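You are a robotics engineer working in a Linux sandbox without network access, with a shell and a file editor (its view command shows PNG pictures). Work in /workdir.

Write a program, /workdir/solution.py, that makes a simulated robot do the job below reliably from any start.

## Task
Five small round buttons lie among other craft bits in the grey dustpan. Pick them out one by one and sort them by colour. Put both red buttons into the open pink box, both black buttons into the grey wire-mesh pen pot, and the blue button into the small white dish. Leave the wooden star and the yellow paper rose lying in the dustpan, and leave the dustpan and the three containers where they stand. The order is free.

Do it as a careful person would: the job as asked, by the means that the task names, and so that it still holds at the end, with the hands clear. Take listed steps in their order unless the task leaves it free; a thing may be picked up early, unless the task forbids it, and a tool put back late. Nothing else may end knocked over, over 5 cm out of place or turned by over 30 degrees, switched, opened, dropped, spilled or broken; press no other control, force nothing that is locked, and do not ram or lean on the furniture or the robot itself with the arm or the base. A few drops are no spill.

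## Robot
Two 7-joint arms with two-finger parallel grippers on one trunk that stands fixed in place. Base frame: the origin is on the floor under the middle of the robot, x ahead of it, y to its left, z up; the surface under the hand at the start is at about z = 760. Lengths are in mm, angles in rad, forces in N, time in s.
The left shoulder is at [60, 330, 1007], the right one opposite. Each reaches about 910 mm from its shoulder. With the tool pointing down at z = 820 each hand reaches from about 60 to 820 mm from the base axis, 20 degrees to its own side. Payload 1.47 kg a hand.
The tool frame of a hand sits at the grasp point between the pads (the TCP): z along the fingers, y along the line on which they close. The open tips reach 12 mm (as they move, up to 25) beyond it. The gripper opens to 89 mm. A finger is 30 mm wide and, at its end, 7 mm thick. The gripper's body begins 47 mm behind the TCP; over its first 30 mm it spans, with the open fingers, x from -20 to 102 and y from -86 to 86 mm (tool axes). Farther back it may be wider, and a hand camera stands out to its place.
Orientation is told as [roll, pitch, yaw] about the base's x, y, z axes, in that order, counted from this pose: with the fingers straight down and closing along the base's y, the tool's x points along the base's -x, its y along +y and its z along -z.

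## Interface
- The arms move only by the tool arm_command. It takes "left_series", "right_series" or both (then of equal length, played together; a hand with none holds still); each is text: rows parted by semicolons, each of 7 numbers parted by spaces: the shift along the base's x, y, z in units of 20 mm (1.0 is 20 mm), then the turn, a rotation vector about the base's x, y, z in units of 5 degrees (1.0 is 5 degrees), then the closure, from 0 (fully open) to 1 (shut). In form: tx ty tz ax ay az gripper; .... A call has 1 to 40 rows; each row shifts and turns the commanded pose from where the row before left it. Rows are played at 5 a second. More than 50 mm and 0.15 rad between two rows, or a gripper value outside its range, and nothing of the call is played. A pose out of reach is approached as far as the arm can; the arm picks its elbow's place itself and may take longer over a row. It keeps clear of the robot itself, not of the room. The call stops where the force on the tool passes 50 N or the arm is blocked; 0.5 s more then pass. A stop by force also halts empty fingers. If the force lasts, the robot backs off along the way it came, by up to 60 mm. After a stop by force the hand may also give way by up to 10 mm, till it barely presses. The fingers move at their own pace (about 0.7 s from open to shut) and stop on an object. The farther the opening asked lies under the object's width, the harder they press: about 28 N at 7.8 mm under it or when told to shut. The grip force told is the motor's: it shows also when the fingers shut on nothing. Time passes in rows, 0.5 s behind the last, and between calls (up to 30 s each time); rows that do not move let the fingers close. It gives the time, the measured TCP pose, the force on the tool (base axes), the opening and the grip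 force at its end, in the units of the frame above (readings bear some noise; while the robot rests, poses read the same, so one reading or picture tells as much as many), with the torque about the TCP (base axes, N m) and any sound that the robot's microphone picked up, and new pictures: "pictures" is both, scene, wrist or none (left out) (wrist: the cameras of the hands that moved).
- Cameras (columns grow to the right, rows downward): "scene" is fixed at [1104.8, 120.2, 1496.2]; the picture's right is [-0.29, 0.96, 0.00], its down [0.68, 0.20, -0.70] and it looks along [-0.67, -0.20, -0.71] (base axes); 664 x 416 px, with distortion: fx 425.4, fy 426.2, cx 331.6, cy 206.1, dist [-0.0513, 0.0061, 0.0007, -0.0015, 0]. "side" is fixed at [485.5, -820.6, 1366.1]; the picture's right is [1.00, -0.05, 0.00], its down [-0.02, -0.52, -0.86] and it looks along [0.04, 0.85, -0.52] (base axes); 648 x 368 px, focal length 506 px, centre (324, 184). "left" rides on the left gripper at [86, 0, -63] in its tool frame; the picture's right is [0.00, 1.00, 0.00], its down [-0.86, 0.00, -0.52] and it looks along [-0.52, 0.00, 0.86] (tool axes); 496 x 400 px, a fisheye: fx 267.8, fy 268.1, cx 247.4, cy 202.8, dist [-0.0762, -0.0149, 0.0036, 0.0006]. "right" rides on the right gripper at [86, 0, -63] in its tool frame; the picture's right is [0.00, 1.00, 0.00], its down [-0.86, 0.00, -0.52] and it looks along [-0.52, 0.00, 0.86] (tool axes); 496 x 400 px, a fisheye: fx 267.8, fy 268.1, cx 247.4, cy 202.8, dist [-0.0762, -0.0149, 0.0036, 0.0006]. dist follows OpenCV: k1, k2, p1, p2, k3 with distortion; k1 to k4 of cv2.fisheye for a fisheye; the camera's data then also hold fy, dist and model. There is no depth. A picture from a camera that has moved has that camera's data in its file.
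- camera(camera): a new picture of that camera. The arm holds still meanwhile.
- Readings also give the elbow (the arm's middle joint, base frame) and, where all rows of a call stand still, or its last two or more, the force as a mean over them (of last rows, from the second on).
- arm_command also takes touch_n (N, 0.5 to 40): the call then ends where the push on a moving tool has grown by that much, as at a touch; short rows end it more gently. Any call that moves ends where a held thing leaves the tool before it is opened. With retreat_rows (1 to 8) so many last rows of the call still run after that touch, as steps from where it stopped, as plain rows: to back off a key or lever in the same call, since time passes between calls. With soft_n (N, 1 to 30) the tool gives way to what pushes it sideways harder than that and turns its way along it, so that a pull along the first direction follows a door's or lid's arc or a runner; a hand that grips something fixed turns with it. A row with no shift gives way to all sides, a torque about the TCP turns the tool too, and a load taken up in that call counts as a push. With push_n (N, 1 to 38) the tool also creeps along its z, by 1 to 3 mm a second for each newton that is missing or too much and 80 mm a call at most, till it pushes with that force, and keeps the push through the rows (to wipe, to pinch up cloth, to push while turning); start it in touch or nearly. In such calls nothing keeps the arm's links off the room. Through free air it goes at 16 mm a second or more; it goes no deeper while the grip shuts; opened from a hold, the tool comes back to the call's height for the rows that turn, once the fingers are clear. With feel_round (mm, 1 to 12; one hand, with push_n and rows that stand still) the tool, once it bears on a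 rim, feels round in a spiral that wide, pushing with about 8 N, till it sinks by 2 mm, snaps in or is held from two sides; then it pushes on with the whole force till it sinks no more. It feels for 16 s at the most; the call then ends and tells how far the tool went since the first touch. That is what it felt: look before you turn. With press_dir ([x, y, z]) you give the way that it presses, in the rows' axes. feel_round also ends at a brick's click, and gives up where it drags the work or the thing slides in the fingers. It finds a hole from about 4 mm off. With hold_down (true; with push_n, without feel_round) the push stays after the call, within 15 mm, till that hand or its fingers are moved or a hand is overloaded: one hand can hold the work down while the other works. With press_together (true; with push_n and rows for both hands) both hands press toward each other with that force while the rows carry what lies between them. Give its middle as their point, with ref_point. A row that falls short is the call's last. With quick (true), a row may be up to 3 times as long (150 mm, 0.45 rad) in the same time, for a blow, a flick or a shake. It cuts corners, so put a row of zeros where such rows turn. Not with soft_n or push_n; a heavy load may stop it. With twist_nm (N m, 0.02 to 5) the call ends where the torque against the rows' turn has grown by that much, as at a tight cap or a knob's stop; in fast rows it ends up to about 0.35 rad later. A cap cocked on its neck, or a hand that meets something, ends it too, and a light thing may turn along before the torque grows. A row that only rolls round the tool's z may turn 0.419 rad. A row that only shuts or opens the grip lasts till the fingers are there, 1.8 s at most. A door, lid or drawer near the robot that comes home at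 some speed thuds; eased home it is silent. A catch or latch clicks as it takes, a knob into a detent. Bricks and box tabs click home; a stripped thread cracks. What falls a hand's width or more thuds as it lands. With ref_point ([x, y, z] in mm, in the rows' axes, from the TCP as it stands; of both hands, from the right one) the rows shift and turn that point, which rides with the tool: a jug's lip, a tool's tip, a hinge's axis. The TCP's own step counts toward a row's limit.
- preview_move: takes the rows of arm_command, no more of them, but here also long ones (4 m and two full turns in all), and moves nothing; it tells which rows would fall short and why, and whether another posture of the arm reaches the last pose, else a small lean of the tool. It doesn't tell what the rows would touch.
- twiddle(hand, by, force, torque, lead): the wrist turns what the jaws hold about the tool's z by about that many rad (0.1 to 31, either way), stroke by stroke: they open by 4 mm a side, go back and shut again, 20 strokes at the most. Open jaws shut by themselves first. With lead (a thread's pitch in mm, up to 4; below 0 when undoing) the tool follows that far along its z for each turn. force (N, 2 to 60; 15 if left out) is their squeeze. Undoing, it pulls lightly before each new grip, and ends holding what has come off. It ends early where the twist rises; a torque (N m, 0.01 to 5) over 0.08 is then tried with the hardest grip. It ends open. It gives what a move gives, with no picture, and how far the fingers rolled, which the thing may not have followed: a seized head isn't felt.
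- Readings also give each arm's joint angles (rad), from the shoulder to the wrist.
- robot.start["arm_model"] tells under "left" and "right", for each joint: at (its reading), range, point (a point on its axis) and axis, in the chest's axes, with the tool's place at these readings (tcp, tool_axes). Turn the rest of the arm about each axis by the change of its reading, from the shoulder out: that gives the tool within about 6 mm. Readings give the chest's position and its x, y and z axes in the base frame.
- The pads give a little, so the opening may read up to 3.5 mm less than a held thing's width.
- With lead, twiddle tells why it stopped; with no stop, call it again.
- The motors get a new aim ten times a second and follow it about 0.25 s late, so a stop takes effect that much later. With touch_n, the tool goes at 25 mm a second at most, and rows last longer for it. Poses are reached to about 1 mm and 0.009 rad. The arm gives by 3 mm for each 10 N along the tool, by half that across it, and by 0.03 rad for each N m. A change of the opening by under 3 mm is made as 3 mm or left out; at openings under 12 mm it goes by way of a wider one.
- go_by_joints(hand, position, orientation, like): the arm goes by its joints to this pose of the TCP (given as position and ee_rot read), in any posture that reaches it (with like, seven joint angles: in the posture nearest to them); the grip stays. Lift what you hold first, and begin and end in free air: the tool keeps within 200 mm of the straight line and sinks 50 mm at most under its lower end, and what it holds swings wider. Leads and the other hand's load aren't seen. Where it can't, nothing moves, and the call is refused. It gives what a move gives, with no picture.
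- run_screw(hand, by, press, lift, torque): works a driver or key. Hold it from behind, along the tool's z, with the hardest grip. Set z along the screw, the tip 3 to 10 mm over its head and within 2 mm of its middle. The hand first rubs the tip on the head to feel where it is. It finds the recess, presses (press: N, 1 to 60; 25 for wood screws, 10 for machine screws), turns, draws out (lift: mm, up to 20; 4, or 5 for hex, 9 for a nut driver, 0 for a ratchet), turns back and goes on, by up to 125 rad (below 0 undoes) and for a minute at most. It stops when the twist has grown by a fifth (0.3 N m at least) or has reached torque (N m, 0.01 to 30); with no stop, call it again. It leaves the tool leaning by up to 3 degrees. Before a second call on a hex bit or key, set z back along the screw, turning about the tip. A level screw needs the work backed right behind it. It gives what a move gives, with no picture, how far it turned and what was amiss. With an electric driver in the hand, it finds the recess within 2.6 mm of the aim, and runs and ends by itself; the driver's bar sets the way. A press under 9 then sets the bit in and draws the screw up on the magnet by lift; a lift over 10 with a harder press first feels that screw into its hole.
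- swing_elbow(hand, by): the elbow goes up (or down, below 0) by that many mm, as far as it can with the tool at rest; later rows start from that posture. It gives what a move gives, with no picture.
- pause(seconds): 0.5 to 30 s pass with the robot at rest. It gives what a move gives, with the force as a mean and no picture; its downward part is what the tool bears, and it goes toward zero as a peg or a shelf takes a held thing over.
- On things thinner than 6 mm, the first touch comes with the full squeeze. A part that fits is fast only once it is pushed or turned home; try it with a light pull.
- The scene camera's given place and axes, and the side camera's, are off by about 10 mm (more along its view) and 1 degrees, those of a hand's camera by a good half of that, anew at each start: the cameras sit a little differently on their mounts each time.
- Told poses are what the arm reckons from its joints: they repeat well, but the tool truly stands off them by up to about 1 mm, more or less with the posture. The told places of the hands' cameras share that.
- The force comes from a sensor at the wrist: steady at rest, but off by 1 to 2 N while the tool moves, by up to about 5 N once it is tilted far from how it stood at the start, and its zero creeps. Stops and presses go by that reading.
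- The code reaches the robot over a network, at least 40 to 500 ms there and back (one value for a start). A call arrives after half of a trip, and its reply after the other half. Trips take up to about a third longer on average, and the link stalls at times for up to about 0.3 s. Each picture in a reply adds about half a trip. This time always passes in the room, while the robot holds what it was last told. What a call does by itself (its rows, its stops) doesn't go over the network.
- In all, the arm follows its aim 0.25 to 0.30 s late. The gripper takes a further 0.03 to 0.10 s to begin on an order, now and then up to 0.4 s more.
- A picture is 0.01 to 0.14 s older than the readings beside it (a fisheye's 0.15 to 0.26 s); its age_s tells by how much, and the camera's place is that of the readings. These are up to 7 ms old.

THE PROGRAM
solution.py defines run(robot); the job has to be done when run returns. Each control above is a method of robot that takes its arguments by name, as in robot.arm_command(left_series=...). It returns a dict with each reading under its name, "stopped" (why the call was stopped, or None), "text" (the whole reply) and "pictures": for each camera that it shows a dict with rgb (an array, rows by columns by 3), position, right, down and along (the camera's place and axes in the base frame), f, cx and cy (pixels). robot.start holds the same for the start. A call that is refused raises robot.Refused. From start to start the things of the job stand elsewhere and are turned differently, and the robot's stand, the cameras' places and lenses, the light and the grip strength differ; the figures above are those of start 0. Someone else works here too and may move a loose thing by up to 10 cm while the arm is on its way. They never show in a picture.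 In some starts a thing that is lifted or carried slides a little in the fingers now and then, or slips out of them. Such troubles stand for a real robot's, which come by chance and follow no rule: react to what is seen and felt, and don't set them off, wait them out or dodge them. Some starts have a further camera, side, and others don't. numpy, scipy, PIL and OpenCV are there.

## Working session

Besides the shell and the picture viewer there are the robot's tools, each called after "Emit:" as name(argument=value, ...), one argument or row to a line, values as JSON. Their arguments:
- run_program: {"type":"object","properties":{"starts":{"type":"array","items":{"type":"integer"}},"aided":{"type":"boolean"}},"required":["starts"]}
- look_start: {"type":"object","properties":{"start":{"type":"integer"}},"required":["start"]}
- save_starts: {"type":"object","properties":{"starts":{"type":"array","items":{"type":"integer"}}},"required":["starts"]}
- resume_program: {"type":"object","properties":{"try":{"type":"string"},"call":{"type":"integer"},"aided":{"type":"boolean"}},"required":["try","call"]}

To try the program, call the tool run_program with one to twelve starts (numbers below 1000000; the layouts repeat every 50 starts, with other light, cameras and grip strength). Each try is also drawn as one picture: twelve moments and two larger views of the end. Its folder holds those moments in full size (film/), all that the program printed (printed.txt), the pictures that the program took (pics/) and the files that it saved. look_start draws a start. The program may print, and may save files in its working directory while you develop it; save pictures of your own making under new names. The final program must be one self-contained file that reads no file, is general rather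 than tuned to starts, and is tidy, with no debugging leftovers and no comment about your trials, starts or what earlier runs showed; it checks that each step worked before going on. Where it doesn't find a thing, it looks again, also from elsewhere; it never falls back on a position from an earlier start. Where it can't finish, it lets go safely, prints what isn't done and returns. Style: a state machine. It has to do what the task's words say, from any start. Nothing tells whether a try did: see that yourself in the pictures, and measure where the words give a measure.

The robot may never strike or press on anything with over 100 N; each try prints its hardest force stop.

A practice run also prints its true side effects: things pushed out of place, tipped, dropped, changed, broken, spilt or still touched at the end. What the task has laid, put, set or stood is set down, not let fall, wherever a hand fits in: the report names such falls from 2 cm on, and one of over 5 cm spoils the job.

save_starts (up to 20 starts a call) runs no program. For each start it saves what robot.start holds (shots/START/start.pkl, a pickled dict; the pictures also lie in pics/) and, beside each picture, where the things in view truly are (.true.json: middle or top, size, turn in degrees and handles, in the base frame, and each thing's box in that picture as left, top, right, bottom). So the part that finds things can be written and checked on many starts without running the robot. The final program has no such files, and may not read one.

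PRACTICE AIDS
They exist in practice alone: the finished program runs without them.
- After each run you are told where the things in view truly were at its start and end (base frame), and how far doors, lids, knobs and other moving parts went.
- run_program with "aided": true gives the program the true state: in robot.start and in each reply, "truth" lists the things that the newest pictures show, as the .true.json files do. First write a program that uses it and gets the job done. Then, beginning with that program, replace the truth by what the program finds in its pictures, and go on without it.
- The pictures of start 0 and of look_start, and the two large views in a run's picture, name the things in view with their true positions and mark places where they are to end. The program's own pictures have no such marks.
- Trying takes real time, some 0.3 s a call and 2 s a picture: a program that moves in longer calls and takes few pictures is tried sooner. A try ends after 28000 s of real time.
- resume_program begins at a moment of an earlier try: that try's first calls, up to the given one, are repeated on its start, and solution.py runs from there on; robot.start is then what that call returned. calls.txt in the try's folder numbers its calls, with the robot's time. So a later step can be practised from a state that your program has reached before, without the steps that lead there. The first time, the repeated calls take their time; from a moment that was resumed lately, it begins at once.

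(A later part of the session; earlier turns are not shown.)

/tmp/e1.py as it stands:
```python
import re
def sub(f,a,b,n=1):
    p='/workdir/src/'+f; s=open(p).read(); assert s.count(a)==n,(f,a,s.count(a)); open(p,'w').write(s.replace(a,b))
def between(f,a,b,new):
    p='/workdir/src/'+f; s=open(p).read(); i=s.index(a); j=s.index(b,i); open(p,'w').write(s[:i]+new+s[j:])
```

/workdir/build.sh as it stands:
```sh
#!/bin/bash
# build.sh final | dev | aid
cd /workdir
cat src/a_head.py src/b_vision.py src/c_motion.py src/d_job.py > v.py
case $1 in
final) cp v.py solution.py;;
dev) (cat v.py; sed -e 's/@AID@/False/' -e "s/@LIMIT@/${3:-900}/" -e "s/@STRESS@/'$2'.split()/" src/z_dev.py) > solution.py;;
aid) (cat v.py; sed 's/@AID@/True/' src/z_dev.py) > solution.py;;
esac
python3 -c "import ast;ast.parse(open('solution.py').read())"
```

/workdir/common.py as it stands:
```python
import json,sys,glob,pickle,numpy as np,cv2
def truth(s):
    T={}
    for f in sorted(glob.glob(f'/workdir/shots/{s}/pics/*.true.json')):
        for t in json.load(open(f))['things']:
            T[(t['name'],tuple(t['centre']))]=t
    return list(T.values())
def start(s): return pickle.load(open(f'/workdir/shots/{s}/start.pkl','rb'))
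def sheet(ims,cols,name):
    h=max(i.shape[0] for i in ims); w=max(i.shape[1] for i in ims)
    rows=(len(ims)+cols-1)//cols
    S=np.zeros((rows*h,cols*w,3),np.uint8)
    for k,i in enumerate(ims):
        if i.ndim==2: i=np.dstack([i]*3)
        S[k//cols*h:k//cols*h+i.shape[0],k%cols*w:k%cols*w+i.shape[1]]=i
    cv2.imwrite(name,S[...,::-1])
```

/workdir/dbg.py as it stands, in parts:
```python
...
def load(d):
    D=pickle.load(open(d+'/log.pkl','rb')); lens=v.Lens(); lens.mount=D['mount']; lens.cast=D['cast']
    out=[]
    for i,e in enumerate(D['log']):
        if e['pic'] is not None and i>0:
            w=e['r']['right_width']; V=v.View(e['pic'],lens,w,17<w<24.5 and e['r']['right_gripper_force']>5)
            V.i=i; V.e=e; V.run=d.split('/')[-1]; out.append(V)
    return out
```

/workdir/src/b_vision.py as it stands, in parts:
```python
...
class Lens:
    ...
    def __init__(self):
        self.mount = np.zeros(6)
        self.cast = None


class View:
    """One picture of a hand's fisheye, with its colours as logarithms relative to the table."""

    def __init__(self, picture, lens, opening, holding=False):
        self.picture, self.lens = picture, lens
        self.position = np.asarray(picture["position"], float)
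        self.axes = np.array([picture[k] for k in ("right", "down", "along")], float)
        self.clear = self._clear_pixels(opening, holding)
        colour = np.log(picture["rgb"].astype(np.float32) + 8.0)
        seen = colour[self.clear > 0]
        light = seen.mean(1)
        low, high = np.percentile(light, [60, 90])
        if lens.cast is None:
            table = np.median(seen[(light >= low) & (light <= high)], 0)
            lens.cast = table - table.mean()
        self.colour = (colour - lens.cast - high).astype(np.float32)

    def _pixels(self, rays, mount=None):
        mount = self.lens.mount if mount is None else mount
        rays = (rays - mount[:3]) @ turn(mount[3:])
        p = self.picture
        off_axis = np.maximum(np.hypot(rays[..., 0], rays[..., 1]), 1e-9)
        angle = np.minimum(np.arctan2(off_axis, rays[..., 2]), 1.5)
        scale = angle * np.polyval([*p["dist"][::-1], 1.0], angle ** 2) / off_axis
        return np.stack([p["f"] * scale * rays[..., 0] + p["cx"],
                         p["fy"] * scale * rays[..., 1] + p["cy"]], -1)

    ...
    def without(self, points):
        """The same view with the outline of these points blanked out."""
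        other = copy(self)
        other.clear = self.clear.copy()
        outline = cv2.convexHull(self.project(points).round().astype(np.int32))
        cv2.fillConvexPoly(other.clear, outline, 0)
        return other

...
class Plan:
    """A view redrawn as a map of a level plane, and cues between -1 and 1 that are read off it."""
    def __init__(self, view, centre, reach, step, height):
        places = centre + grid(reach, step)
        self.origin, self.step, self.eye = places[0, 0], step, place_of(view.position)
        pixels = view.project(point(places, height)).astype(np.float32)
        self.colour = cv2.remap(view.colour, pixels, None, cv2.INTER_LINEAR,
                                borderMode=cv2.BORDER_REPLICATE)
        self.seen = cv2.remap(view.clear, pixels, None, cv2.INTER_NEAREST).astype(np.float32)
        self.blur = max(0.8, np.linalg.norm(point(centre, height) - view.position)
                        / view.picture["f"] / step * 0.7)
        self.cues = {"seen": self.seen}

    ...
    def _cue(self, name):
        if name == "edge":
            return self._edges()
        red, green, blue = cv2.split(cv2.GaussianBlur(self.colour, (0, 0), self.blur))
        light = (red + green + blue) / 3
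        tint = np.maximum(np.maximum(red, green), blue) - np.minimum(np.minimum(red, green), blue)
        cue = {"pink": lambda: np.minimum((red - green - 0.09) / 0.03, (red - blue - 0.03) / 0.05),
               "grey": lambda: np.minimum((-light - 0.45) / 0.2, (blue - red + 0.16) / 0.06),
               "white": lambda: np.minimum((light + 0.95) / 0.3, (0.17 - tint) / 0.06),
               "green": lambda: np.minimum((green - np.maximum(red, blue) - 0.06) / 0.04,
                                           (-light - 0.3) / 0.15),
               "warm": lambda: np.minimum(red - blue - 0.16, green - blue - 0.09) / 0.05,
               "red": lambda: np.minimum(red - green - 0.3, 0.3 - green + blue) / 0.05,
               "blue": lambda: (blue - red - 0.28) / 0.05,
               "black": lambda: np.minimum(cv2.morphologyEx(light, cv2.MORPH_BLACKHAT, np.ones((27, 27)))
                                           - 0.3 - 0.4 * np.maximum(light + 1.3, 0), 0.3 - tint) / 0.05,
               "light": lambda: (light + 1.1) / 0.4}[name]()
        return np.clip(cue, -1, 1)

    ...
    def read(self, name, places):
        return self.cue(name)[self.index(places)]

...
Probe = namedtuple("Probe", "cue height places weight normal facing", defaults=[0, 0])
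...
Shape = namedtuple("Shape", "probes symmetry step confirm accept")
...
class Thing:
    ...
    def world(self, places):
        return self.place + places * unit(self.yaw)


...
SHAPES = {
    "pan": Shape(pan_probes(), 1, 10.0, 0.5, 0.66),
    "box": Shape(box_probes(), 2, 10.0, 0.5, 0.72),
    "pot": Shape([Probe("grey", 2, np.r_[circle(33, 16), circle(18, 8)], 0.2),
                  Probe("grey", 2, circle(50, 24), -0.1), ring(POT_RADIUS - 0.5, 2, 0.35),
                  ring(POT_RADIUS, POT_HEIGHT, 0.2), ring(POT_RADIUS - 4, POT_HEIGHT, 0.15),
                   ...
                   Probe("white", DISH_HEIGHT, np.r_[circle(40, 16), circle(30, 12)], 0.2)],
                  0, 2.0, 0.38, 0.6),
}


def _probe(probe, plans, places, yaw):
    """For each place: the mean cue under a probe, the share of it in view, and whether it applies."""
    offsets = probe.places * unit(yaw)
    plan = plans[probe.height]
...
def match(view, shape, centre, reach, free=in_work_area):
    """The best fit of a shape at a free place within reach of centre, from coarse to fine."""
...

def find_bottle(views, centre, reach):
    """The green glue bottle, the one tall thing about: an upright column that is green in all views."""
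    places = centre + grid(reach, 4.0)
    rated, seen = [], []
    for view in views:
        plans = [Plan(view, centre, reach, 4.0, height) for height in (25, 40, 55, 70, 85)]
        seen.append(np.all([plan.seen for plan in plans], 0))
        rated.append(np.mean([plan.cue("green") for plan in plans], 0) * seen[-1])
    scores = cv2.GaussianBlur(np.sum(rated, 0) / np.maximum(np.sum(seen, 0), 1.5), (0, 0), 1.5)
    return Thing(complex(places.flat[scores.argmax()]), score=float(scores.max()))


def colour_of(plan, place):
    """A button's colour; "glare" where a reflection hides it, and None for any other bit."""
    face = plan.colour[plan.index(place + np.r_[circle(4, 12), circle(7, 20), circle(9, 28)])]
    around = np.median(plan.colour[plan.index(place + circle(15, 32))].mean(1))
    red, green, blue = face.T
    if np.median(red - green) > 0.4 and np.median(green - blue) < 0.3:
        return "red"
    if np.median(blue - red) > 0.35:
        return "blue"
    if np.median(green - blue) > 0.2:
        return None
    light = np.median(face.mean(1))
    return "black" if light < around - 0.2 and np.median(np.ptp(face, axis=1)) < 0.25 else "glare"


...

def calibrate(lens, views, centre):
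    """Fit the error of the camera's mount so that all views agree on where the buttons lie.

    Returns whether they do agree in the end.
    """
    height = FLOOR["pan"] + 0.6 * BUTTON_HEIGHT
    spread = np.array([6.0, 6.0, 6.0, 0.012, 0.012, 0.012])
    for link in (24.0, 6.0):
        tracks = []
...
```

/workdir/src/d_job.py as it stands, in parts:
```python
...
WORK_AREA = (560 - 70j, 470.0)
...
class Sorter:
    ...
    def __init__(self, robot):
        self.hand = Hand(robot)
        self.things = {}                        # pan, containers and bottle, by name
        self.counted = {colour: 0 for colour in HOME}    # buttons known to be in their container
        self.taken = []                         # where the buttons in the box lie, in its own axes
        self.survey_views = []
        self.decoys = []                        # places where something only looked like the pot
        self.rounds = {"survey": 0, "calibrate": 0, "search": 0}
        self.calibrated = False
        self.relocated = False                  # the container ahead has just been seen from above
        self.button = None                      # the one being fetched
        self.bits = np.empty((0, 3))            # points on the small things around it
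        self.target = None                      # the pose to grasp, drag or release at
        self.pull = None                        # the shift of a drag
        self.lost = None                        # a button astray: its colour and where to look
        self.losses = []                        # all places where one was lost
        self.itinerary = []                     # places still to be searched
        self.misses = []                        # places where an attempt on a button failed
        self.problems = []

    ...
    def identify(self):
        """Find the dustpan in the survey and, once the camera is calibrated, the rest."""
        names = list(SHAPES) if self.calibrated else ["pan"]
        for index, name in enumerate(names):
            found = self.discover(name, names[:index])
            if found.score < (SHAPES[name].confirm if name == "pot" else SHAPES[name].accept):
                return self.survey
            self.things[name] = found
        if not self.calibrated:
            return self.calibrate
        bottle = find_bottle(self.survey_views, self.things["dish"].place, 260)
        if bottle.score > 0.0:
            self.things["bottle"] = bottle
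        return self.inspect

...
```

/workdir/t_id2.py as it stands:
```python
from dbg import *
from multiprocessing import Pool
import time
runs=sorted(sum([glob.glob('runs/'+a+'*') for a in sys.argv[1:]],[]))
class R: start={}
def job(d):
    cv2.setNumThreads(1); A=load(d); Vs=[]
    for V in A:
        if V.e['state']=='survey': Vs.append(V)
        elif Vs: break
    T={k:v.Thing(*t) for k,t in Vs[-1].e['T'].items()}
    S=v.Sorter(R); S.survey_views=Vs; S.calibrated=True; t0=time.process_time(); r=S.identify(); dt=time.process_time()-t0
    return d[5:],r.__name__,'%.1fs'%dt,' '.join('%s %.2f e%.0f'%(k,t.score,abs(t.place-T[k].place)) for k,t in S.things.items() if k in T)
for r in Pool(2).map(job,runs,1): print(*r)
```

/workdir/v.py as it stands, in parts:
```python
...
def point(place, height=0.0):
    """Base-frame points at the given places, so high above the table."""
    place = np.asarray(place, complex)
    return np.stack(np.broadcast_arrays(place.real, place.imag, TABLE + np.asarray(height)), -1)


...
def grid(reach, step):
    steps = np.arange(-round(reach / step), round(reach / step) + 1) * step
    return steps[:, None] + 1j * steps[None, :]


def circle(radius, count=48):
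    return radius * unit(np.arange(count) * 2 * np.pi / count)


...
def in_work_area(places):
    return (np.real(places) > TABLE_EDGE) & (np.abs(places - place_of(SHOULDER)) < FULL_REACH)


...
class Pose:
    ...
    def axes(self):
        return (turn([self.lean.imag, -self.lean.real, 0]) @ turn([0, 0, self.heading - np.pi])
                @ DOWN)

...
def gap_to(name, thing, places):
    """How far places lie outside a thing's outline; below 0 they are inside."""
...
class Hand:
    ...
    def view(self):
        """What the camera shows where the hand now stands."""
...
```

View /workdir/pics/a.png

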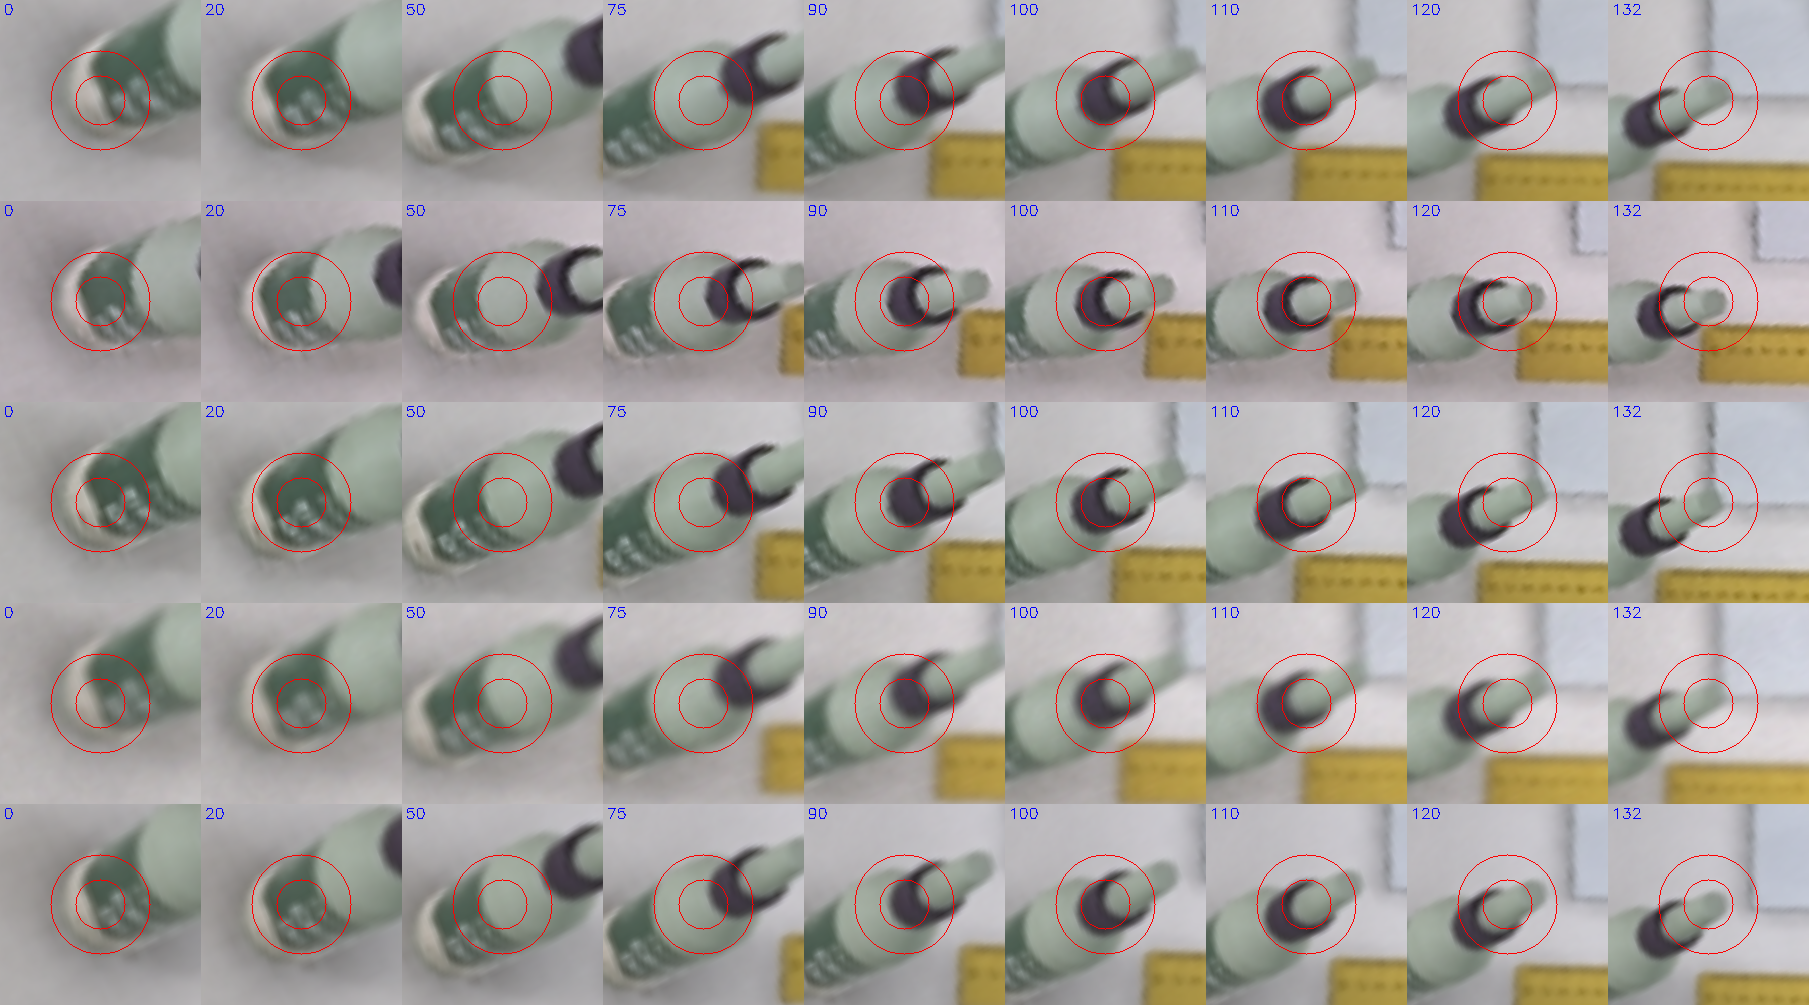

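```bash
cd /workdir && python3 - <<'E'
exec(open('/tmp/e1.py').read())
sub('b_vision.py','''               "green": lambda: np.minimum((green - np.maximum(red, blue) - 0.06) / 0.04,
                                           (-light - 0.3) / 0.15),
''','''               "green": lambda: np.minimum((green - np.maximum(red, blue) - 0.03) / 0.03,
                                           (-light - 0.5) / 0.15),
               "purple": lambda: np.minimum((np.minimum(red, blue) - green) / 0.04,
                                            (-light - 0.7) / 0.2),
''')
between('b_vision.py','def find_bottle','def colour_of','')
sub('b_vision.py','''                  0, 2.0, 0.38, 0.6),
}
''','''                  0, 2.0, 0.38, 0.6),
}
# The glue bottle is the one other tall thing about: a dark green label below a purple collar.
BOTTLE = Shape([Probe("green", 22, np.r_[circle(4, 6), circle(9, 10)], 0.4),
                Probe("light", 62, circle(4, 6), 0.2), Probe("purple", 94, circle(3, 6), 0.4)],
               0, 2.0, 0.5, 0.5)
''')
sub('d_job.py','''        bottle = find_bottle(self.survey_views, self.things["dish"].place, 260)
        if bottle.score > 0.0:
''','''        bottle = max((match(view, BOTTLE, *WORK_AREA) for view in self.survey_views),
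                     key=lambda thing: thing.score)
        if bottle.score > BOTTLE.accept:
''')
E
./build.sh dev ""
cat > /tmp/s6.py <<'E'
import sys; sys.path.insert(0,'/workdir')
from dbg import *
from multiprocessing import Pool
S=pickle.load(open('/tmp/surveys.pkl','rb'))
def job(k):
    cv2.setNumThreads(1); run,Vs,T=S[k]; b=T['bottle'].place
    t=max((v.match(V,v.BOTTLE,b,30) for V in Vs),key=lambda t:t.score)
    f=max((v.match(V,v.BOTTLE,*v.WORK_AREA,lambda p:v.in_work_area(p)&(np.abs(p-b)>40)) for V in Vs),key=lambda t:t.score)
    return t.score,abs(t.place-b),f.score,run,np.round(f.place)
R=Pool(2).map(job,range(len(S)))
print('true',np.percentile([r[0] for r in R],[0,5,50]).round(2),'err',np.percentile([r[1] for r in R],[50,95,100]).round(1),'false',np.percentile([r[2] for r in R],[50,95,100]).round(2))
for r in sorted(R,key=lambda r:r[0]-r[2])[:5]: print(r)
# pink stats
for run,Vs,T in S[18:]:
    B=T['box']; I=[];O=[]
    for V in Vs[1:]:
        P=v.Plan(V,B.place,170,2,40); c=cv2.GaussianBlur(P.colour,(0,0),1.5); pl=B.place+v.grid(170,2); g=v.gap_to('box',B,pl); rg=c[...,0]-c[...,1]
        I+=list(rg[(g<-4)&(P.seen>0)]); O+=list(rg[(g>14)&(g<25)&(P.seen>0)])
    print(run,'in',np.percentile(I,[1,10,50]).round(3),'out',np.percentile(O,[50,90,97]).round(3))
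E
python3 /tmp/s6.py; grep -h -o "'glue bottle'.\{0,200\}" -r runs/017_start121/*.txt | head -2; python3 -c "
import pickle
D=pickle.load(open('/workdir/runs/017_start121/log.pkl','rb'))
print([t for e in D['log'][:8] for t in e['r'].get('truth') or [] if t['name']=='glue bottle'][:1])"
```

```text
true [0.92 0.96 1.  ] err [ 4.7  8.2 17.5] false [0.57 0.86 0.86]
(0.9569170475006104, 6.800735254367722, 0.8571428717399134, '016_start102', np.complex128(844-260j))
(0.9880947351455689, 5.5901699437494745, 0.8571428717399134, '015_start77', np.complex128(841-262j))
(0.9891892671585083, 5.385164807134504, 0.8571428717399134, '016_start109', np.complex128(848-314j))
(0.9957427501678467, 6.082762530298219, 0.8571428717399134, '014_start77', np.complex128(853-254j))
(1.0, 4.272001872658765, 0.8571428717399134, '010_start17', np.complex128(841-318j))
014_start31 in [0.184 0.189 0.214] out [0.038 0.07  0.086]
014_start35 in [0.162 0.167 0.193] out [0.019 0.049 0.06 ]
014_start50 in [0.096 0.1   0.116] out [-0.042  0.008  0.034]
014_start55 in [0.133 0.137 0.157] out [-0.001  0.071  0.135]
014_start77 in [0.158 0.163 0.181] out [0.02 0.07 0.16]
014_start78 in [0.143 0.149 0.163] out [0.003 0.034 0.095]
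014_start93 in [0.146 0.151 0.176] out [0.008 0.051 0.065]
015_start24 in [0.14  0.146 0.159] out [0.004 0.067 0.147]
015_start31 in [0.184 0.189 0.214] out [0.038 0.071 0.087]
015_start35 in [0.162 0.167 0.194] out [0.019 0.049 0.061]
015_start50 in [0.101 0.105 0.121] out [-0.037  0.012  0.035]
015_start55 in [0.133 0.137 0.156] out [-0.001  0.071  0.134]
015_start77 in [0.159 0.163 0.181] out [0.02  0.069 0.155]
015_start78 in [0.141 0.149 0.164] out [0.003 0.034 0.09 ]
015_start93 in [0.146 0.151 0.176] out [0.007 0.051 0.065]
016_start102 in [0.152 0.157 0.176] out [0.015 0.069 0.137]
016_start103 in [0.196 0.202 0.226] out [0.052 0.078 0.095]
016_start106 in [0.135 0.138 0.15 ] out [-0.007  0.058  0.101]
016_start107 in [0.158 0.163 0.188] out [0.018 0.069 0.087]
016_start108 in [0.146 0.151 0.179] out [0.01  0.059 0.094]
016_start109 in [0.15  0.158 0.186] out [0.019 0.093 0.109]
016_start110 in [0.149 0.156 0.179] out [0.007 0.06  0.139]
016_start111 in [0.134 0.142 0.162] out [0.001 0.057 0.075]
016_start112 in [0.165 0.172 0.196] out [0.032 0.082 0.104]
016_start113 in [0.185 0.191 0.206] out [0.042 0.057 0.204]
016_start114 in [0.102 0.106 0.122] out [-0.031  0.02   0.067]
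016_start115 in [0.141 0.147 0.166] out [0.006 0.071 0.171]
017_start116 in [0.147 0.152 0.176] out [0.011 0.073 0.126]
017_start118 in [0.167 0.182 0.202] out [0.025 0.065 0.167]
017_start119 in [0.168 0.172 0.197] out [0.029 0.076 0.089]
017_start120 in [0.155 0.16  0.179] out [0.024 0.059 0.179]
017_start121 in [0.158 0.162 0.185] out [0.019 0.079 0.1  ]
017_start122 in [0.174 0.183 0.204] out [0.028 0.051 0.191]
017_start123 in [0.148 0.152 0.178] out [0.008 0.06  0.069]
017_start125 in [0.12  0.125 0.137] out [-0.013  0.044  0.062]
017_start126 in [0.164 0.168 0.189] out [0.025 0.069 0.078]
017_start129 in [0.165 0.17  0.187] out [0.026 0.074 0.194]
017_start130 in [0.131 0.146 0.165] out [0.003 0.021 0.034]
017_start132 in [0.131 0.135 0.156] out [-0.004  0.064  0.071]
[{'name': 'glue bottle', 'centre': [875.0, -275.0, 824.0], 'size': [39.0, 39.0, 128.0], 'yaw': -105.0, 'tilt': 0, 'foot_top_z': [760.0, 888.0]}]
```

```bash
cd /workdir && cat > /tmp/s7.py <<'E'
import sys; sys.path.insert(0,'/workdir')
from dbg import *
S=pickle.load(open('/tmp/surveys.pkl','rb'))
ims=[]
for run,Vs,T in S:
    if run not in('015_start50','016_start114','017_start125','016_start103','016_start113','015_start31','017_start121'): continue
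    out=[]
    for V in Vs:
        seen=V.colour[V.clear>0]; light=seen.mean(1); lo,hi=np.percentile(light,[60,90]); t=np.median(seen[(light>=lo)&(light<=hi)],0)
        out.append('%+.3f %+.3f'%(t[0]-t[1],t[2]-t[1]))
        if run in('015_start50','016_start114','016_start103'):
            c=cv2.GaussianBlur(V.colour,(0,0),1.5); c=c-c.mean(2,keepdims=True); ims.append(np.uint8(np.clip(128+c*900,0,255))*V.clear[...,None])
    print(run,' | '.join(out))
sheet(ims,4,'/workdir/pics/a.png')
E
python3 /tmp/s7.py
```

```text
015_start31 -0.005 -0.002 | +0.014 +0.011 | -0.010 -0.006 | +0.018 +0.005
015_start50 -0.000 +0.006 | -0.054 -0.008 | -0.102 -0.009 | -0.047 +0.029
016_start103 +0.005 +0.001 | +0.047 +0.033 | +0.014 +0.009 | +0.045 +0.027
016_start113 -0.010 -0.001 | +0.022 +0.007 | -0.005 -0.020 | +0.021 +0.000
016_start114 -0.011 +0.001 | -0.037 +0.009 | -0.059 -0.006 | -0.045 +0.028
017_start121 -0.005 +0.000 | +0.009 +0.006 | -0.024 -0.015 | +0.004 +0.019
017_start125 -0.005 +0.000 | +0.000 +0.008 | -0.034 -0.004 | -0.012 +0.013
```

View /workdir/pics/a.png

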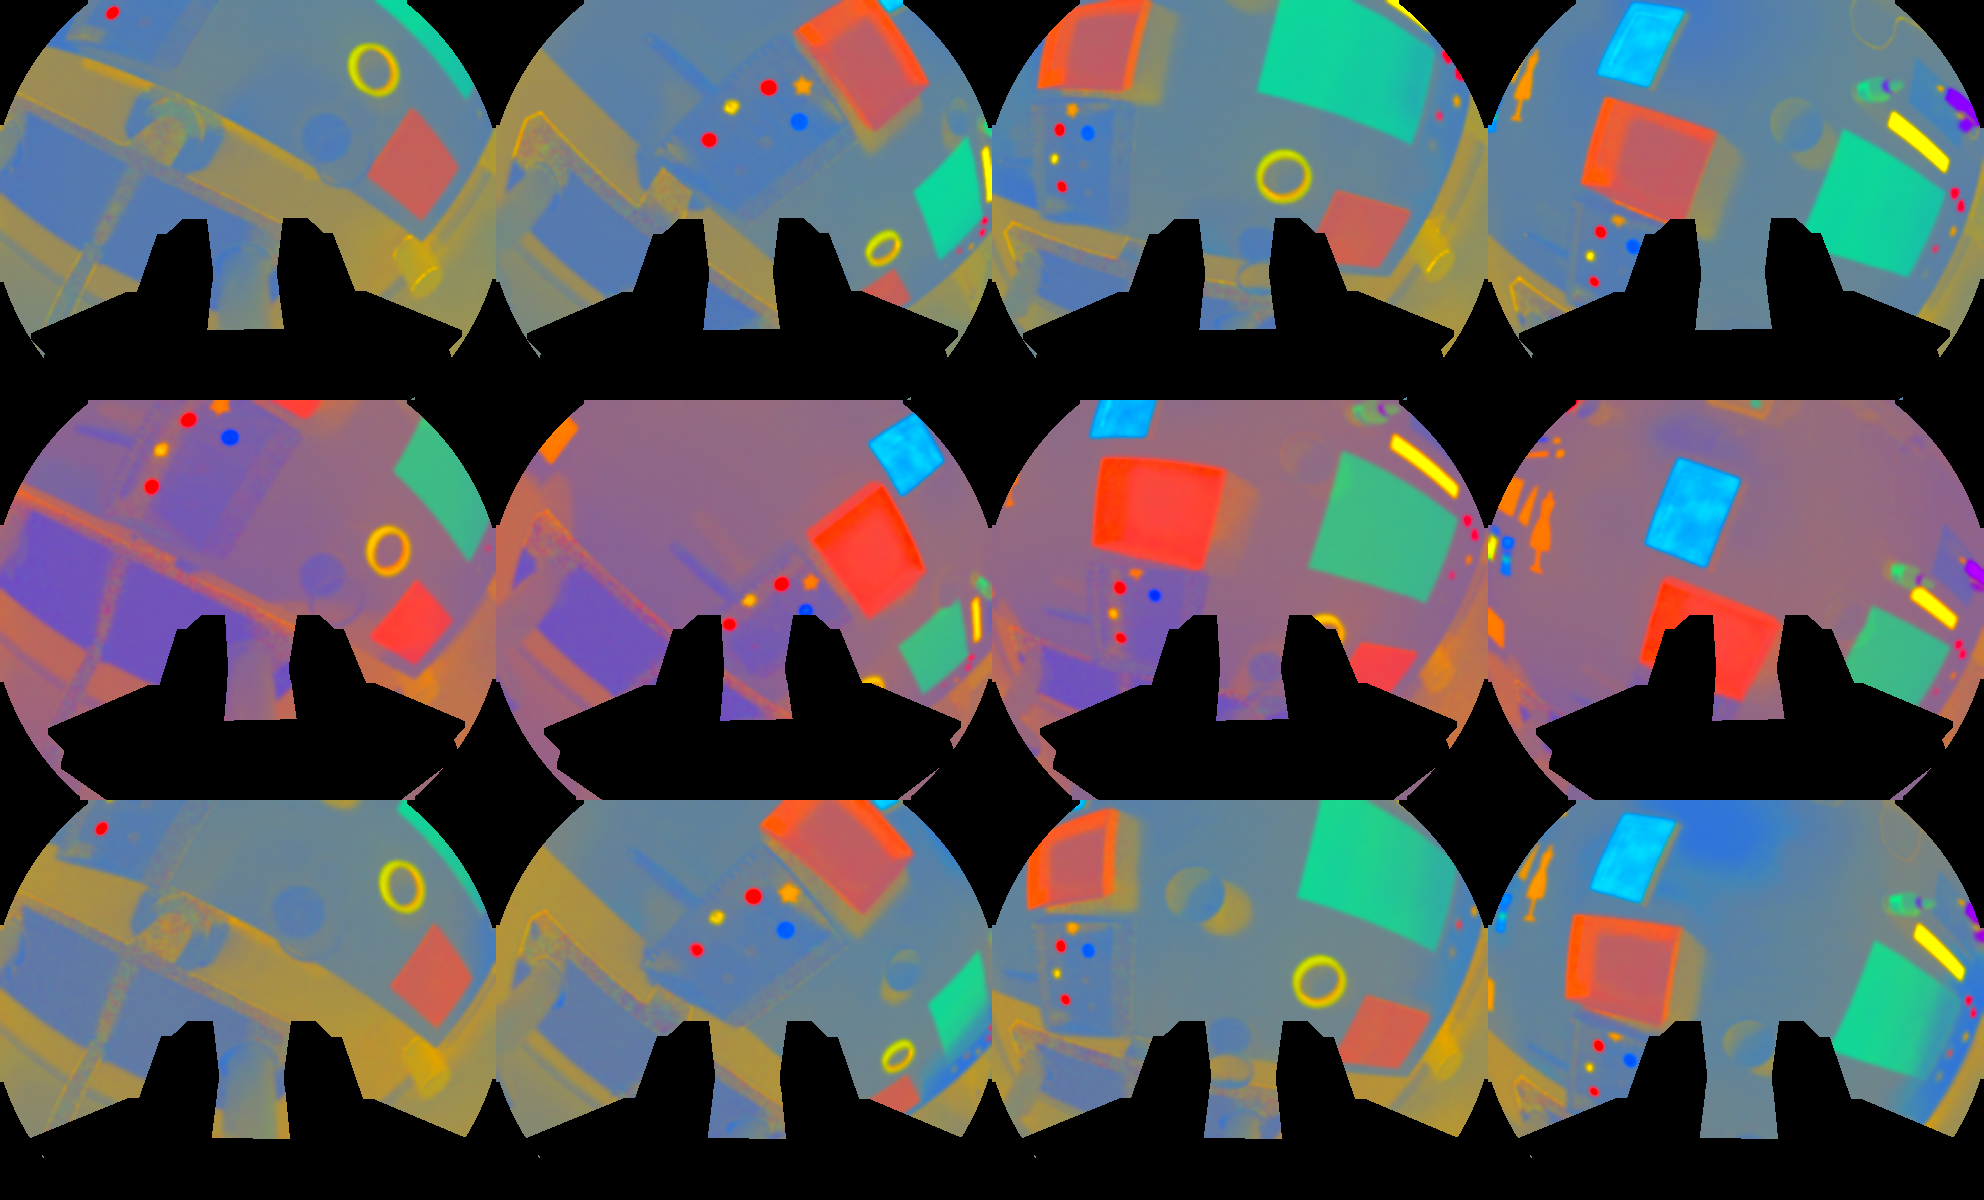

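```bash
cd /workdir && python3 - <<'E'
exec(open('/tmp/e1.py').read())
sub('b_vision.py','''        self.mount = np.zeros(6)
        self.cast = None
''','''        self.mount = np.zeros(6)
        self.cast = np.zeros(3, np.float32)
''')
between('b_vision.py','''        seen = colour[self.clear > 0]''','''    def _pixels(''','''        self.colour = colour - np.float32(np.percentile(colour[self.clear > 0].mean(1), 90))

''')
sub('b_vision.py','''"""One picture of a hand's fisheye, with its colours as logarithms relative to the table."""''','''"""One picture of a hand's fisheye, with its colours as logarithms relative to its whites."""''')
sub('b_vision.py','''                                borderMode=cv2.BORDER_REPLICATE)
''','''                                borderMode=cv2.BORDER_REPLICATE) - view.lens.cast
''')
sub('b_vision.py','''def calibrate(lens, views, centre):''','''def balance(lens, views, centre):
    """Take the camera's colour cast from the white table around centre."""
    plans = [Plan(view, centre, 300, 6.0, 0) for view in views]
    colours = np.vstack([plan.colour[plan.seen > 0] for plan in plans])
    light = colours.mean(1)
    lens.cast = lens.cast + np.median((colours - light[:, None])[light > np.median(light)], 0)


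def calibrate(lens, views, centre):''')
sub('d_job.py','''        self.decoys = []
        return self.identify''','''        balance(self.hand.lens, self.survey_views, WORK_AREA[0])
        self.decoys = []
        return self.identify''')
E
./build.sh dev ""
python3 - <<'E'
s=open('/workdir/dbg.py').read()
s=s.replace("; lens.cast=D['cast']","").replace("    return out\n","    v.balance(lens,[V for V in out if V.e['state']=='survey'][:5],v.WORK_AREA[0])\n    return out\n")
open('/workdir/dbg.py','w').write(s)
E
cat > /tmp/s8.py <<'E'
import sys; sys.path.insert(0,'/workdir')
from dbg import *
S=[]
for d in sorted(glob.glob('/workdir/runs/01*')):
    if not glob.glob(d+'/log.pkl'): continue
    Vs=[V for V in load(d) if V.e['state']=='survey'][:4]
    if len(Vs)<4: continue
    T={k:v.Thing(*t) for k,t in Vs[-1].e['T'].items()}
    for V in Vs: V.e=None
    S.append((d.split('/')[-1],Vs,T))
pickle.dump(S,open('/tmp/surveys.pkl','wb'))
R=[]
for run,Vs,T in S:
    B=T['box']; I=[];O=[];I2=[];O2=[]
    for V in Vs[1:]:
        P=v.Plan(V,B.place,170,2,40); c=cv2.GaussianBlur(P.colour,(0,0),1.5); pl=B.place+v.grid(170,2); g=v.gap_to('box',B,pl); rg=c[...,0]-c[...,1]; rb=c[...,0]-c[...,2]
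        m=(g<-4)&(P.seen>0); o=(g>14)&(g<25)&(P.seen>0)
        I+=list(rg[m]); O+=list(rg[o]); I2+=list(rb[m]); O2+=list(rb[o])
    R.append(np.r_[np.percentile(I,[1,10,50]),np.percentile(O,[50,80,90]),np.percentile(I2,[1,50]),np.percentile(O2,[50,90])])
print(np.percentile(R,[0,5,50,95,100],axis=0).round(3))
E
python3 /tmp/s8.py; cat t_false.py t_fb.py
```

```text
[[ 0.112  0.116  0.133 -0.019  0.013  0.022  0.099  0.133 -0.047  0.047]
 [ 0.124  0.129  0.147 -0.012  0.017  0.03   0.123  0.155 -0.031  0.063]
 [ 0.141  0.146  0.168  0.002  0.032  0.048  0.165  0.201 -0.     0.108]
 [ 0.156  0.165  0.187  0.013  0.05   0.067  0.202  0.241  0.028  0.146]
 [ 0.159  0.169  0.189  0.015  0.053  0.07   0.218  0.253  0.034  0.158]]
from dbg import *
import sys,inspect
from multiprocessing import Pool
exec(inspect.getsource(v.match).replace('def match(view, shape, centre, reach)','def match2(view, shape, centre, reach, avoid)').replace('places[likely &','places[likely & (np.abs(places-avoid)>22) &'),v.__dict__)
runs=sorted(sum([glob.glob('runs/'+a+'*') for a in sys.argv[1:]],[]))
def variants(n):
    S=v.SHAPES[n]; base=[p for p in S.probes if p.cue!='warm']
    ringp=np.r_[v.circle(40,16),v.circle(35,16)]
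    return {'base':S._replace(probes=base),'warm':S._replace(probes=base+[v.Probe('warm',2 if n=='pot' else 30,ringp,-0.2)])}
def job(d):
    cv2.setNumThreads(1); R=[]; last=[]
    for V in load(d):
        c=complex(*V.e['r']['right_position'][:2]); key=np.r_[V.position,V.axes[0]*100]
        if any(np.abs(key-k).max()<15 for k in last): continue
        last.append(key)
        T={k:v.Thing(*t) for k,t in V.e['T'].items()}
        for n in ('pot','dish'):
            if n not in T: continue
            dist=abs(T[n].place-c); st=V.e['state']
            if dist>330 or st in('reach','calibrate') or V.e['r']['stopped']: continue
            vis=V.sees(v.point(T[n].place+v.circle(50,16),20)).mean()
            if dist>90 and vis<=.8: continue
            W=V
            if n=='dish':
                pot=T['pot'].world(v.circle(44,24)); W=V.without(np.vstack([v.point(pot),v.point(pot,98)]))
            r=dict(run=V.run,i=V.i,n=n,kind='survey' if st=='survey' else 'aside' if dist>90 else 'gate' if st=='carry' else 'above')
            for name,S in variants(n).items():
                t=v.match(W,S,T[n].place+1+1j,12); f=v.match2(W,S,T[n].place,130,T[n].place) if st!='survey' else v.match2(W,S,570-60j,500,T[n].place)
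                r[name]=(t.score,f.score,f.place,abs(t.place-T[n].place))
            R.append(r)
    return R
R=sum(Pool(2).map(job,runs,1),[]); pickle.dump(R,open('false.pkl','wb'))
P=lambda x,q:np.percentile(x,q).round(2).tolist() if len(x) else ''
for n in ('pot','dish'):
  for kind in ('survey','gate','above','aside'):
    L=[r for r in R if r['n']==n and r['kind']==kind]
    for name in variants(n):
        print(n,kind,name,len(L),'true',P([r[name][0] for r in L],[0,5,50]),'err',P([r[name][3] for r in L],[50,95]),'false',P([r[name][1] for r in L],[50,90,100]),[(r['run'][9:],r['i'],np.round(r[name][2]).item(),round(r[name][1],2),round(r[name][0],2)) for r in sorted(L,key=lambda r:-r[name][1])[:2]])
from dbg import *
from multiprocessing import Pool
runs=sorted(sum([glob.glob('runs/'+a+'*') for a in sys.argv[1:]],[]))
def job(d):
    cv2.setNumThreads(1); R=[]
    for V in load(d):
        if V.e['state'] not in('choose','search'): continue
        class Rb: start=V.e['r']
        S=v.Sorter(Rb); S.things={k:v.Thing(*t) for k,t in V.e['T'].items() if k!='bottle'}
        if len(S.things)<4: continue
        p=S.hand.pose; c=v.place_of(p.tip+p.axes[:,2]*p.height/-p.axes[2,2])
        B=np.array([complex(*b[:2]) for b in V.e['B']])
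        for b in S.strays(V,complex(c),170):
            err=np.abs(B-b.place).min() if len(B) else 99
            R.append((V.run,V.i,b.colour,b.score,err,b.place,S.things['pan'].local(b.place)))
    return R
R=sum(Pool(2).map(job,runs,1),[]); pickle.dump(R,open('but.pkl','wb'))
for col in('black','red','blue','glare'):
    t=[r[3] for r in R if r[2]==col and r[4]<8]; f=[r for r in R if r[2]==col and r[4]>=8]
    print(col,len(t),np.percentile(t,[0,1,3,10,50]).round(2) if t else '','false',len(f),[(r[0][1:3]+r[0][9:],r[1],round(r[3],2),np.round(r[6]).item()) for r in sorted(f,key=lambda r:-r[3])[:14 if col!='glare' else 5]])
print([(r[0][1:3]+r[0][9:],r[1],r[2],round(r[3],2),np.round(r[6]).item()) for r in sorted([r for r in R if r[4]<8 and r[2]!='glare'],key=lambda r:r[3])[:25]])
```

```bash
cd /workdir && cat > t_false.py <<'E'
from dbg import *
from multiprocessing import Pool
runs=sorted(sum([glob.glob('runs/'+a+'*') for a in sys.argv[1:]],[]))
def job(d):
    cv2.setNumThreads(1); R=[]; last=[]
    for V in load(d):
        c=complex(*V.e['r']['right_position'][:2]); key=np.r_[V.position,V.axes[0]*100]
        if any(np.abs(key-k).max()<25 for k in last): continue
        last.append(key)
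        T={k:v.Thing(*t) for k,t in V.e['T'].items()}
        for n in ('pot','dish','box','pan'):
            if n not in T or 'pot' not in T: continue
            dist=abs(T[n].place-c); st=V.e['state']
            if dist>110 or st in('reach','survey') or V.e['r']['stopped']: continue
            W=V
            if n=='dish':
                pot=T['pot'].world(v.circle(44,24)); W=V.without(np.vstack([v.point(pot),v.point(pot,98)]))
            S=v.SHAPES[n]; t=v.match(W,S,T[n].place+1+1j,12); f=v.match(W,S,T[n].place,130,lambda p:v.in_work_area(p)&(np.abs(p-T[n].place)>22)) if n in('pot','dish') else v.Thing(0j)
            R.append(dict(run=V.run,i=V.i,n=n,kind='gate' if st=='carry' else 'above',r=(t.score,f.score,f.place,abs(t.place-T[n].place))))
    return R
R=sum(Pool(2).map(job,runs,1),[]); pickle.dump(R,open('false.pkl','wb'))
P=lambda x,q:np.percentile(x,q).round(2).tolist() if len(x) else ''
for n in ('pot','dish','box','pan'):
  for kind in ('gate','above'):
    L=[r for r in R if r['n']==n and r['kind']==kind]
    print(n,kind,len(L),'true',P([r['r'][0] for r in L],[0,5,50]),'err',P([r['r'][3] for r in L],[50,95]),'false',P([r['r'][1] for r in L],[50,90,100]),[(r['run'][9:],r['i'],round(r['r'][0],2)) for r in sorted(L,key=lambda r:r['r'][0])[:4]])
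E
time python3 t_false.py 015 016 017; time python3 t_fb.py 015 016 017
```

```text
pot gate 37 true [0.38, 0.61, 0.67] err [2.06, 3.85] false [0.42, 0.47, 0.52] [('119', 75, 0.38), ('93', 59, 0.59), ('126', 18, 0.62), ('119', 26, 0.62)]
pot above 53 true [0.66, 0.67, 0.72] err [1.5, 4.13] false [0.44, 0.48, 0.52] [('106', 19, 0.66), ('78', 29, 0.66), ('119', 30, 0.67), ('109', 22, 0.68)]
dish gate 30 true [0.38, 0.41, 0.57] err [1.12, 2.98] false [0.37, 0.4, 0.44] [('93', 35, 0.38), ('78', 79, 0.4), ('107', 37, 0.43), ('35', 35, 0.47)]
dish above 49 true [0.62, 0.65, 0.7] err [1.12, 3.16] false [0.48, 0.54, 0.58] [('35', 39, 0.62), ('113', 34, 0.64), ('78', 83, 0.64), ('119', 58, 0.65)]
box gate 60 true [0.78, 0.82, 0.98] err [1.74, 3.51] false [0.0, 0.0, 0.0] [('110', 82, 0.78), ('123', 78, 0.79), ('114', 82, 0.79), ('129', 66, 0.82)]
box above 58 true [0.88, 0.94, 0.99] err [2.3, 3.56] false [0.0, 0.0, 0.0] [('35', 147, 0.88), ('109', 58, 0.93), ('55', 186, 0.94), ('55', 64, 0.94)]
pan gate 0 true  err  false  []
pan above 203 true [0.0, 0.72, 0.86] err [1.52, 2.93] false [0.0, 0.0, 0.0] [('116', 9, 0.0), ('129', 9, 0.0), ('115', 9, 0.53), ('120', 10, 0.61)]
black 176 [0.51 0.57 0.61 0.73 0.97] false 15 [('17122', 35, 0.55, (5+158j)), ('17122', 23, 0.54, (4+158j)), ('17122', 11, 0.52, (6+160j)), ('17121', 79, 0.51, (11-124j)), ('17120', 54, 0.51, (7-121j)), ('16112', 59, 0.51, (8-113j)), ('1535', 139, 0.51, (13+142j)), ('17122', 71, 0.51, (4+158j)), ('17122', 65, 0.51, (5+158j)), ('17122', 59, 0.51, (5+159j)), ('17120', 23, 0.51, (3-122j)), ('1555', 221, 0.5, (-152+200j)), ('17120', 78, 0.5, (7-120j)), ('17120', 42, 0.5, (7-120j))]
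red 317 [0.55 0.73 0.76 0.81 0.94] false 0 []
blue 95 [0.55 0.55 0.61 0.83 0.94] false 0 []
glare 71 [0.51 0.52 0.54 0.56 0.71] false 8 [('1593', 136, 0.58, (75-168j)), ('1550', 67, 0.56, (80-167j)), ('17122', 75, 0.53, (2+136j)), ('17122', 69, 0.52, (2+136j)), ('1535', 172, 0.52, (-15+141j))]
[('1577', 50, 'black', 0.51, (-75+101j)), ('1578', 117, 'black', 0.55, (76+76j)), ('17123', 55, 'red', 0.55, (86-66j)), ('1555', 135, 'blue', 0.55, (-54-140j)), ('1555', 144, 'blue', 0.55, (-54-141j)), ('1531', 66, 'red', 0.56, (54-60j)), ('1535', 94, 'red', 0.56, (76-28j)), ('1578', 51, 'blue', 0.57, (9-108j)), ('1524', 99, 'black', 0.57, (-97-64j)), ('1593', 137, 'black', 0.58, (86-107j)), ('1577', 102, 'black', 0.59, (-103+98j)), ('1577', 114, 'black', 0.6, (-101+102j)), ('1555', 162, 'blue', 0.62, (-54-141j)), ('1578', 105, 'black', 0.63, (77+77j)), ('1555', 153, 'blue', 0.64, (-53-140j)), ('1578', 94, 'black', 0.64, (75+78j)), ('1593', 52, 'black', 0.66, (-57+57j)), ('1531', 67, 'black', 0.66, (-56-134j)), ('1555', 180, 'blue', 0.66, (-54-140j)), ('1524', 55, 'black', 0.67, (75+24j)), ('1524', 77, 'black', 0.67, (75+25j)), ('1524', 33, 'black', 0.67, (75+24j)), ('1578', 58, 'blue', 0.67, (6-104j)), ('1593', 124, 'black', 0.68, (49+89j)), ('1555', 171, 'blue', 0.68, (-53-140j))]
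real	0m28.546s
user	0m53.660s
sys	0m1.425s

real	0m12.179s
user	0m20.136s
sys	0m2.356s
```

```bash
cd /workdir && time python3 t_id2.py 015 016 017 | awk '{print $1,$2,$5,$6,$8,$9,$11,$12,$14,$15,$17,$18}' | column -c 160
```

```text
bash: column: command not found

real	2m9.709s
user	3m50.804s
sys	0m17.672s
```

```bash
cd /workdir && python3 t_id2.py 016 017 | cut -c5-; grep -c . solution.py; tail -3 solution.py
```

```text
start102 inspect 7.0s pan 0.89 e3 box 0.99 e2 pot 0.79 e1 dish 0.82 e3 bottle 1.00 e7
start103 inspect 7.0s pan 0.82 e1 box 0.94 e2 pot 0.73 e2 dish 0.81 e4 bottle 1.00 e5
start106 inspect 7.1s pan 0.85 e1 box 0.98 e1 pot 0.77 e0 dish 0.82 e4 bottle 1.00 e5
start107 inspect 7.1s pan 0.88 e1 box 0.95 e2 pot 0.81 e4 dish 0.83 e1 bottle 1.00 e4
start108 inspect 6.7s pan 0.95 e1 box 0.96 e3 pot 0.84 e2 dish 0.79 e3 bottle 1.00 e2
start109 inspect 7.1s pan 0.82 e0 box 0.90 e4 pot 0.76 e3 dish 0.81 e2 bottle 1.00 e3
start110 inspect 6.8s pan 0.85 e3 box 0.99 e4 pot 0.80 e3 dish 0.81 e4 bottle 1.00 e5
start111 inspect 7.3s pan 0.85 e1 box 0.92 e2 pot 0.78 e2 dish 0.80 e2 bottle 1.00 e2
start112 inspect 6.3s pan 0.86 e1 box 0.98 e2 pot 0.81 e1 dish 0.81 e3 bottle 1.00 e12
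start113 inspect 6.7s pan 0.89 e2 box 1.00 e3 pot 0.79 e3 dish 0.79 e6 bottle 1.00 e4
start114 inspect 7.4s pan 0.89 e1 box 0.91 e1 pot 0.73 e2 dish 0.82 e1 bottle 1.00 e4
start115 inspect 6.3s pan 0.77 e0 box 0.92 e4 pot 0.75 e0 dish 0.85 e2 bottle 1.00 e4
start116 inspect 6.5s pan 0.88 e1 box 0.97 e2 pot 0.76 e2 dish 0.82 e2 bottle 1.00 e0
start118 inspect 7.2s pan 0.87 e1 box 0.98 e1 pot 0.71 e3 dish 0.79 e2 bottle 1.00 e1
start119 inspect 7.6s pan 0.86 e1 box 0.97 e2 pot 0.73 e3 dish 0.85 e2 bottle 1.00 e5
start120 inspect 6.7s pan 0.77 e1 box 0.92 e1 pot 0.81 e2 dish 0.85 e4 bottle 1.00 e5
start121 inspect 6.9s pan 0.86 e1 box 0.96 e5 pot 0.58 e4 dish 0.83 e5 bottle 1.00 e2
start122 inspect 7.4s pan 0.85 e1 box 1.00 e0 pot 0.79 e3 dish 0.81 e1 bottle 1.00 e5
start123 inspect 7.3s pan 0.85 e1 box 0.95 e2 pot 0.77 e5 dish 0.80 e3 bottle 1.00 e3
start125 inspect 6.3s pan 0.88 e1 box 0.94 e2 pot 0.74 e1 dish 0.81 e1 bottle 0.99 e7
start126 inspect 7.2s pan 0.84 e2 box 0.97 e3 pot 0.70 e2 dish 0.82 e2 bottle 1.00 e6
start129 inspect 7.1s pan 0.71 e3 box 0.95 e3 pot 0.75 e1 dish 0.85 e2 bottle 1.00 e14
start130 inspect 7.3s pan 0.84 e2 box 0.93 e2 pot 0.76 e2 dish 0.80 e3 bottle 1.00 e2
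start132 inspect 7.0s pan 0.88 e2 box 0.97 e1 pot 0.73 e2 dish 0.80 e3 bottle 0.99 e7
1245
    except Exception: traceback.print_exc(file=spy.f); print(traceback.format_exc()[-600:] if 'time limit of' not in traceback.format_exc() else 'test time limit')
    print('cpu %.0f'%(time.process_time()-t0),'misses',len(job.misses))
    pickle.dump(dict(log=spy.log,mount=job.hand.lens.mount,cast=job.hand.lens.cast),open('log.pkl','wb'))
```

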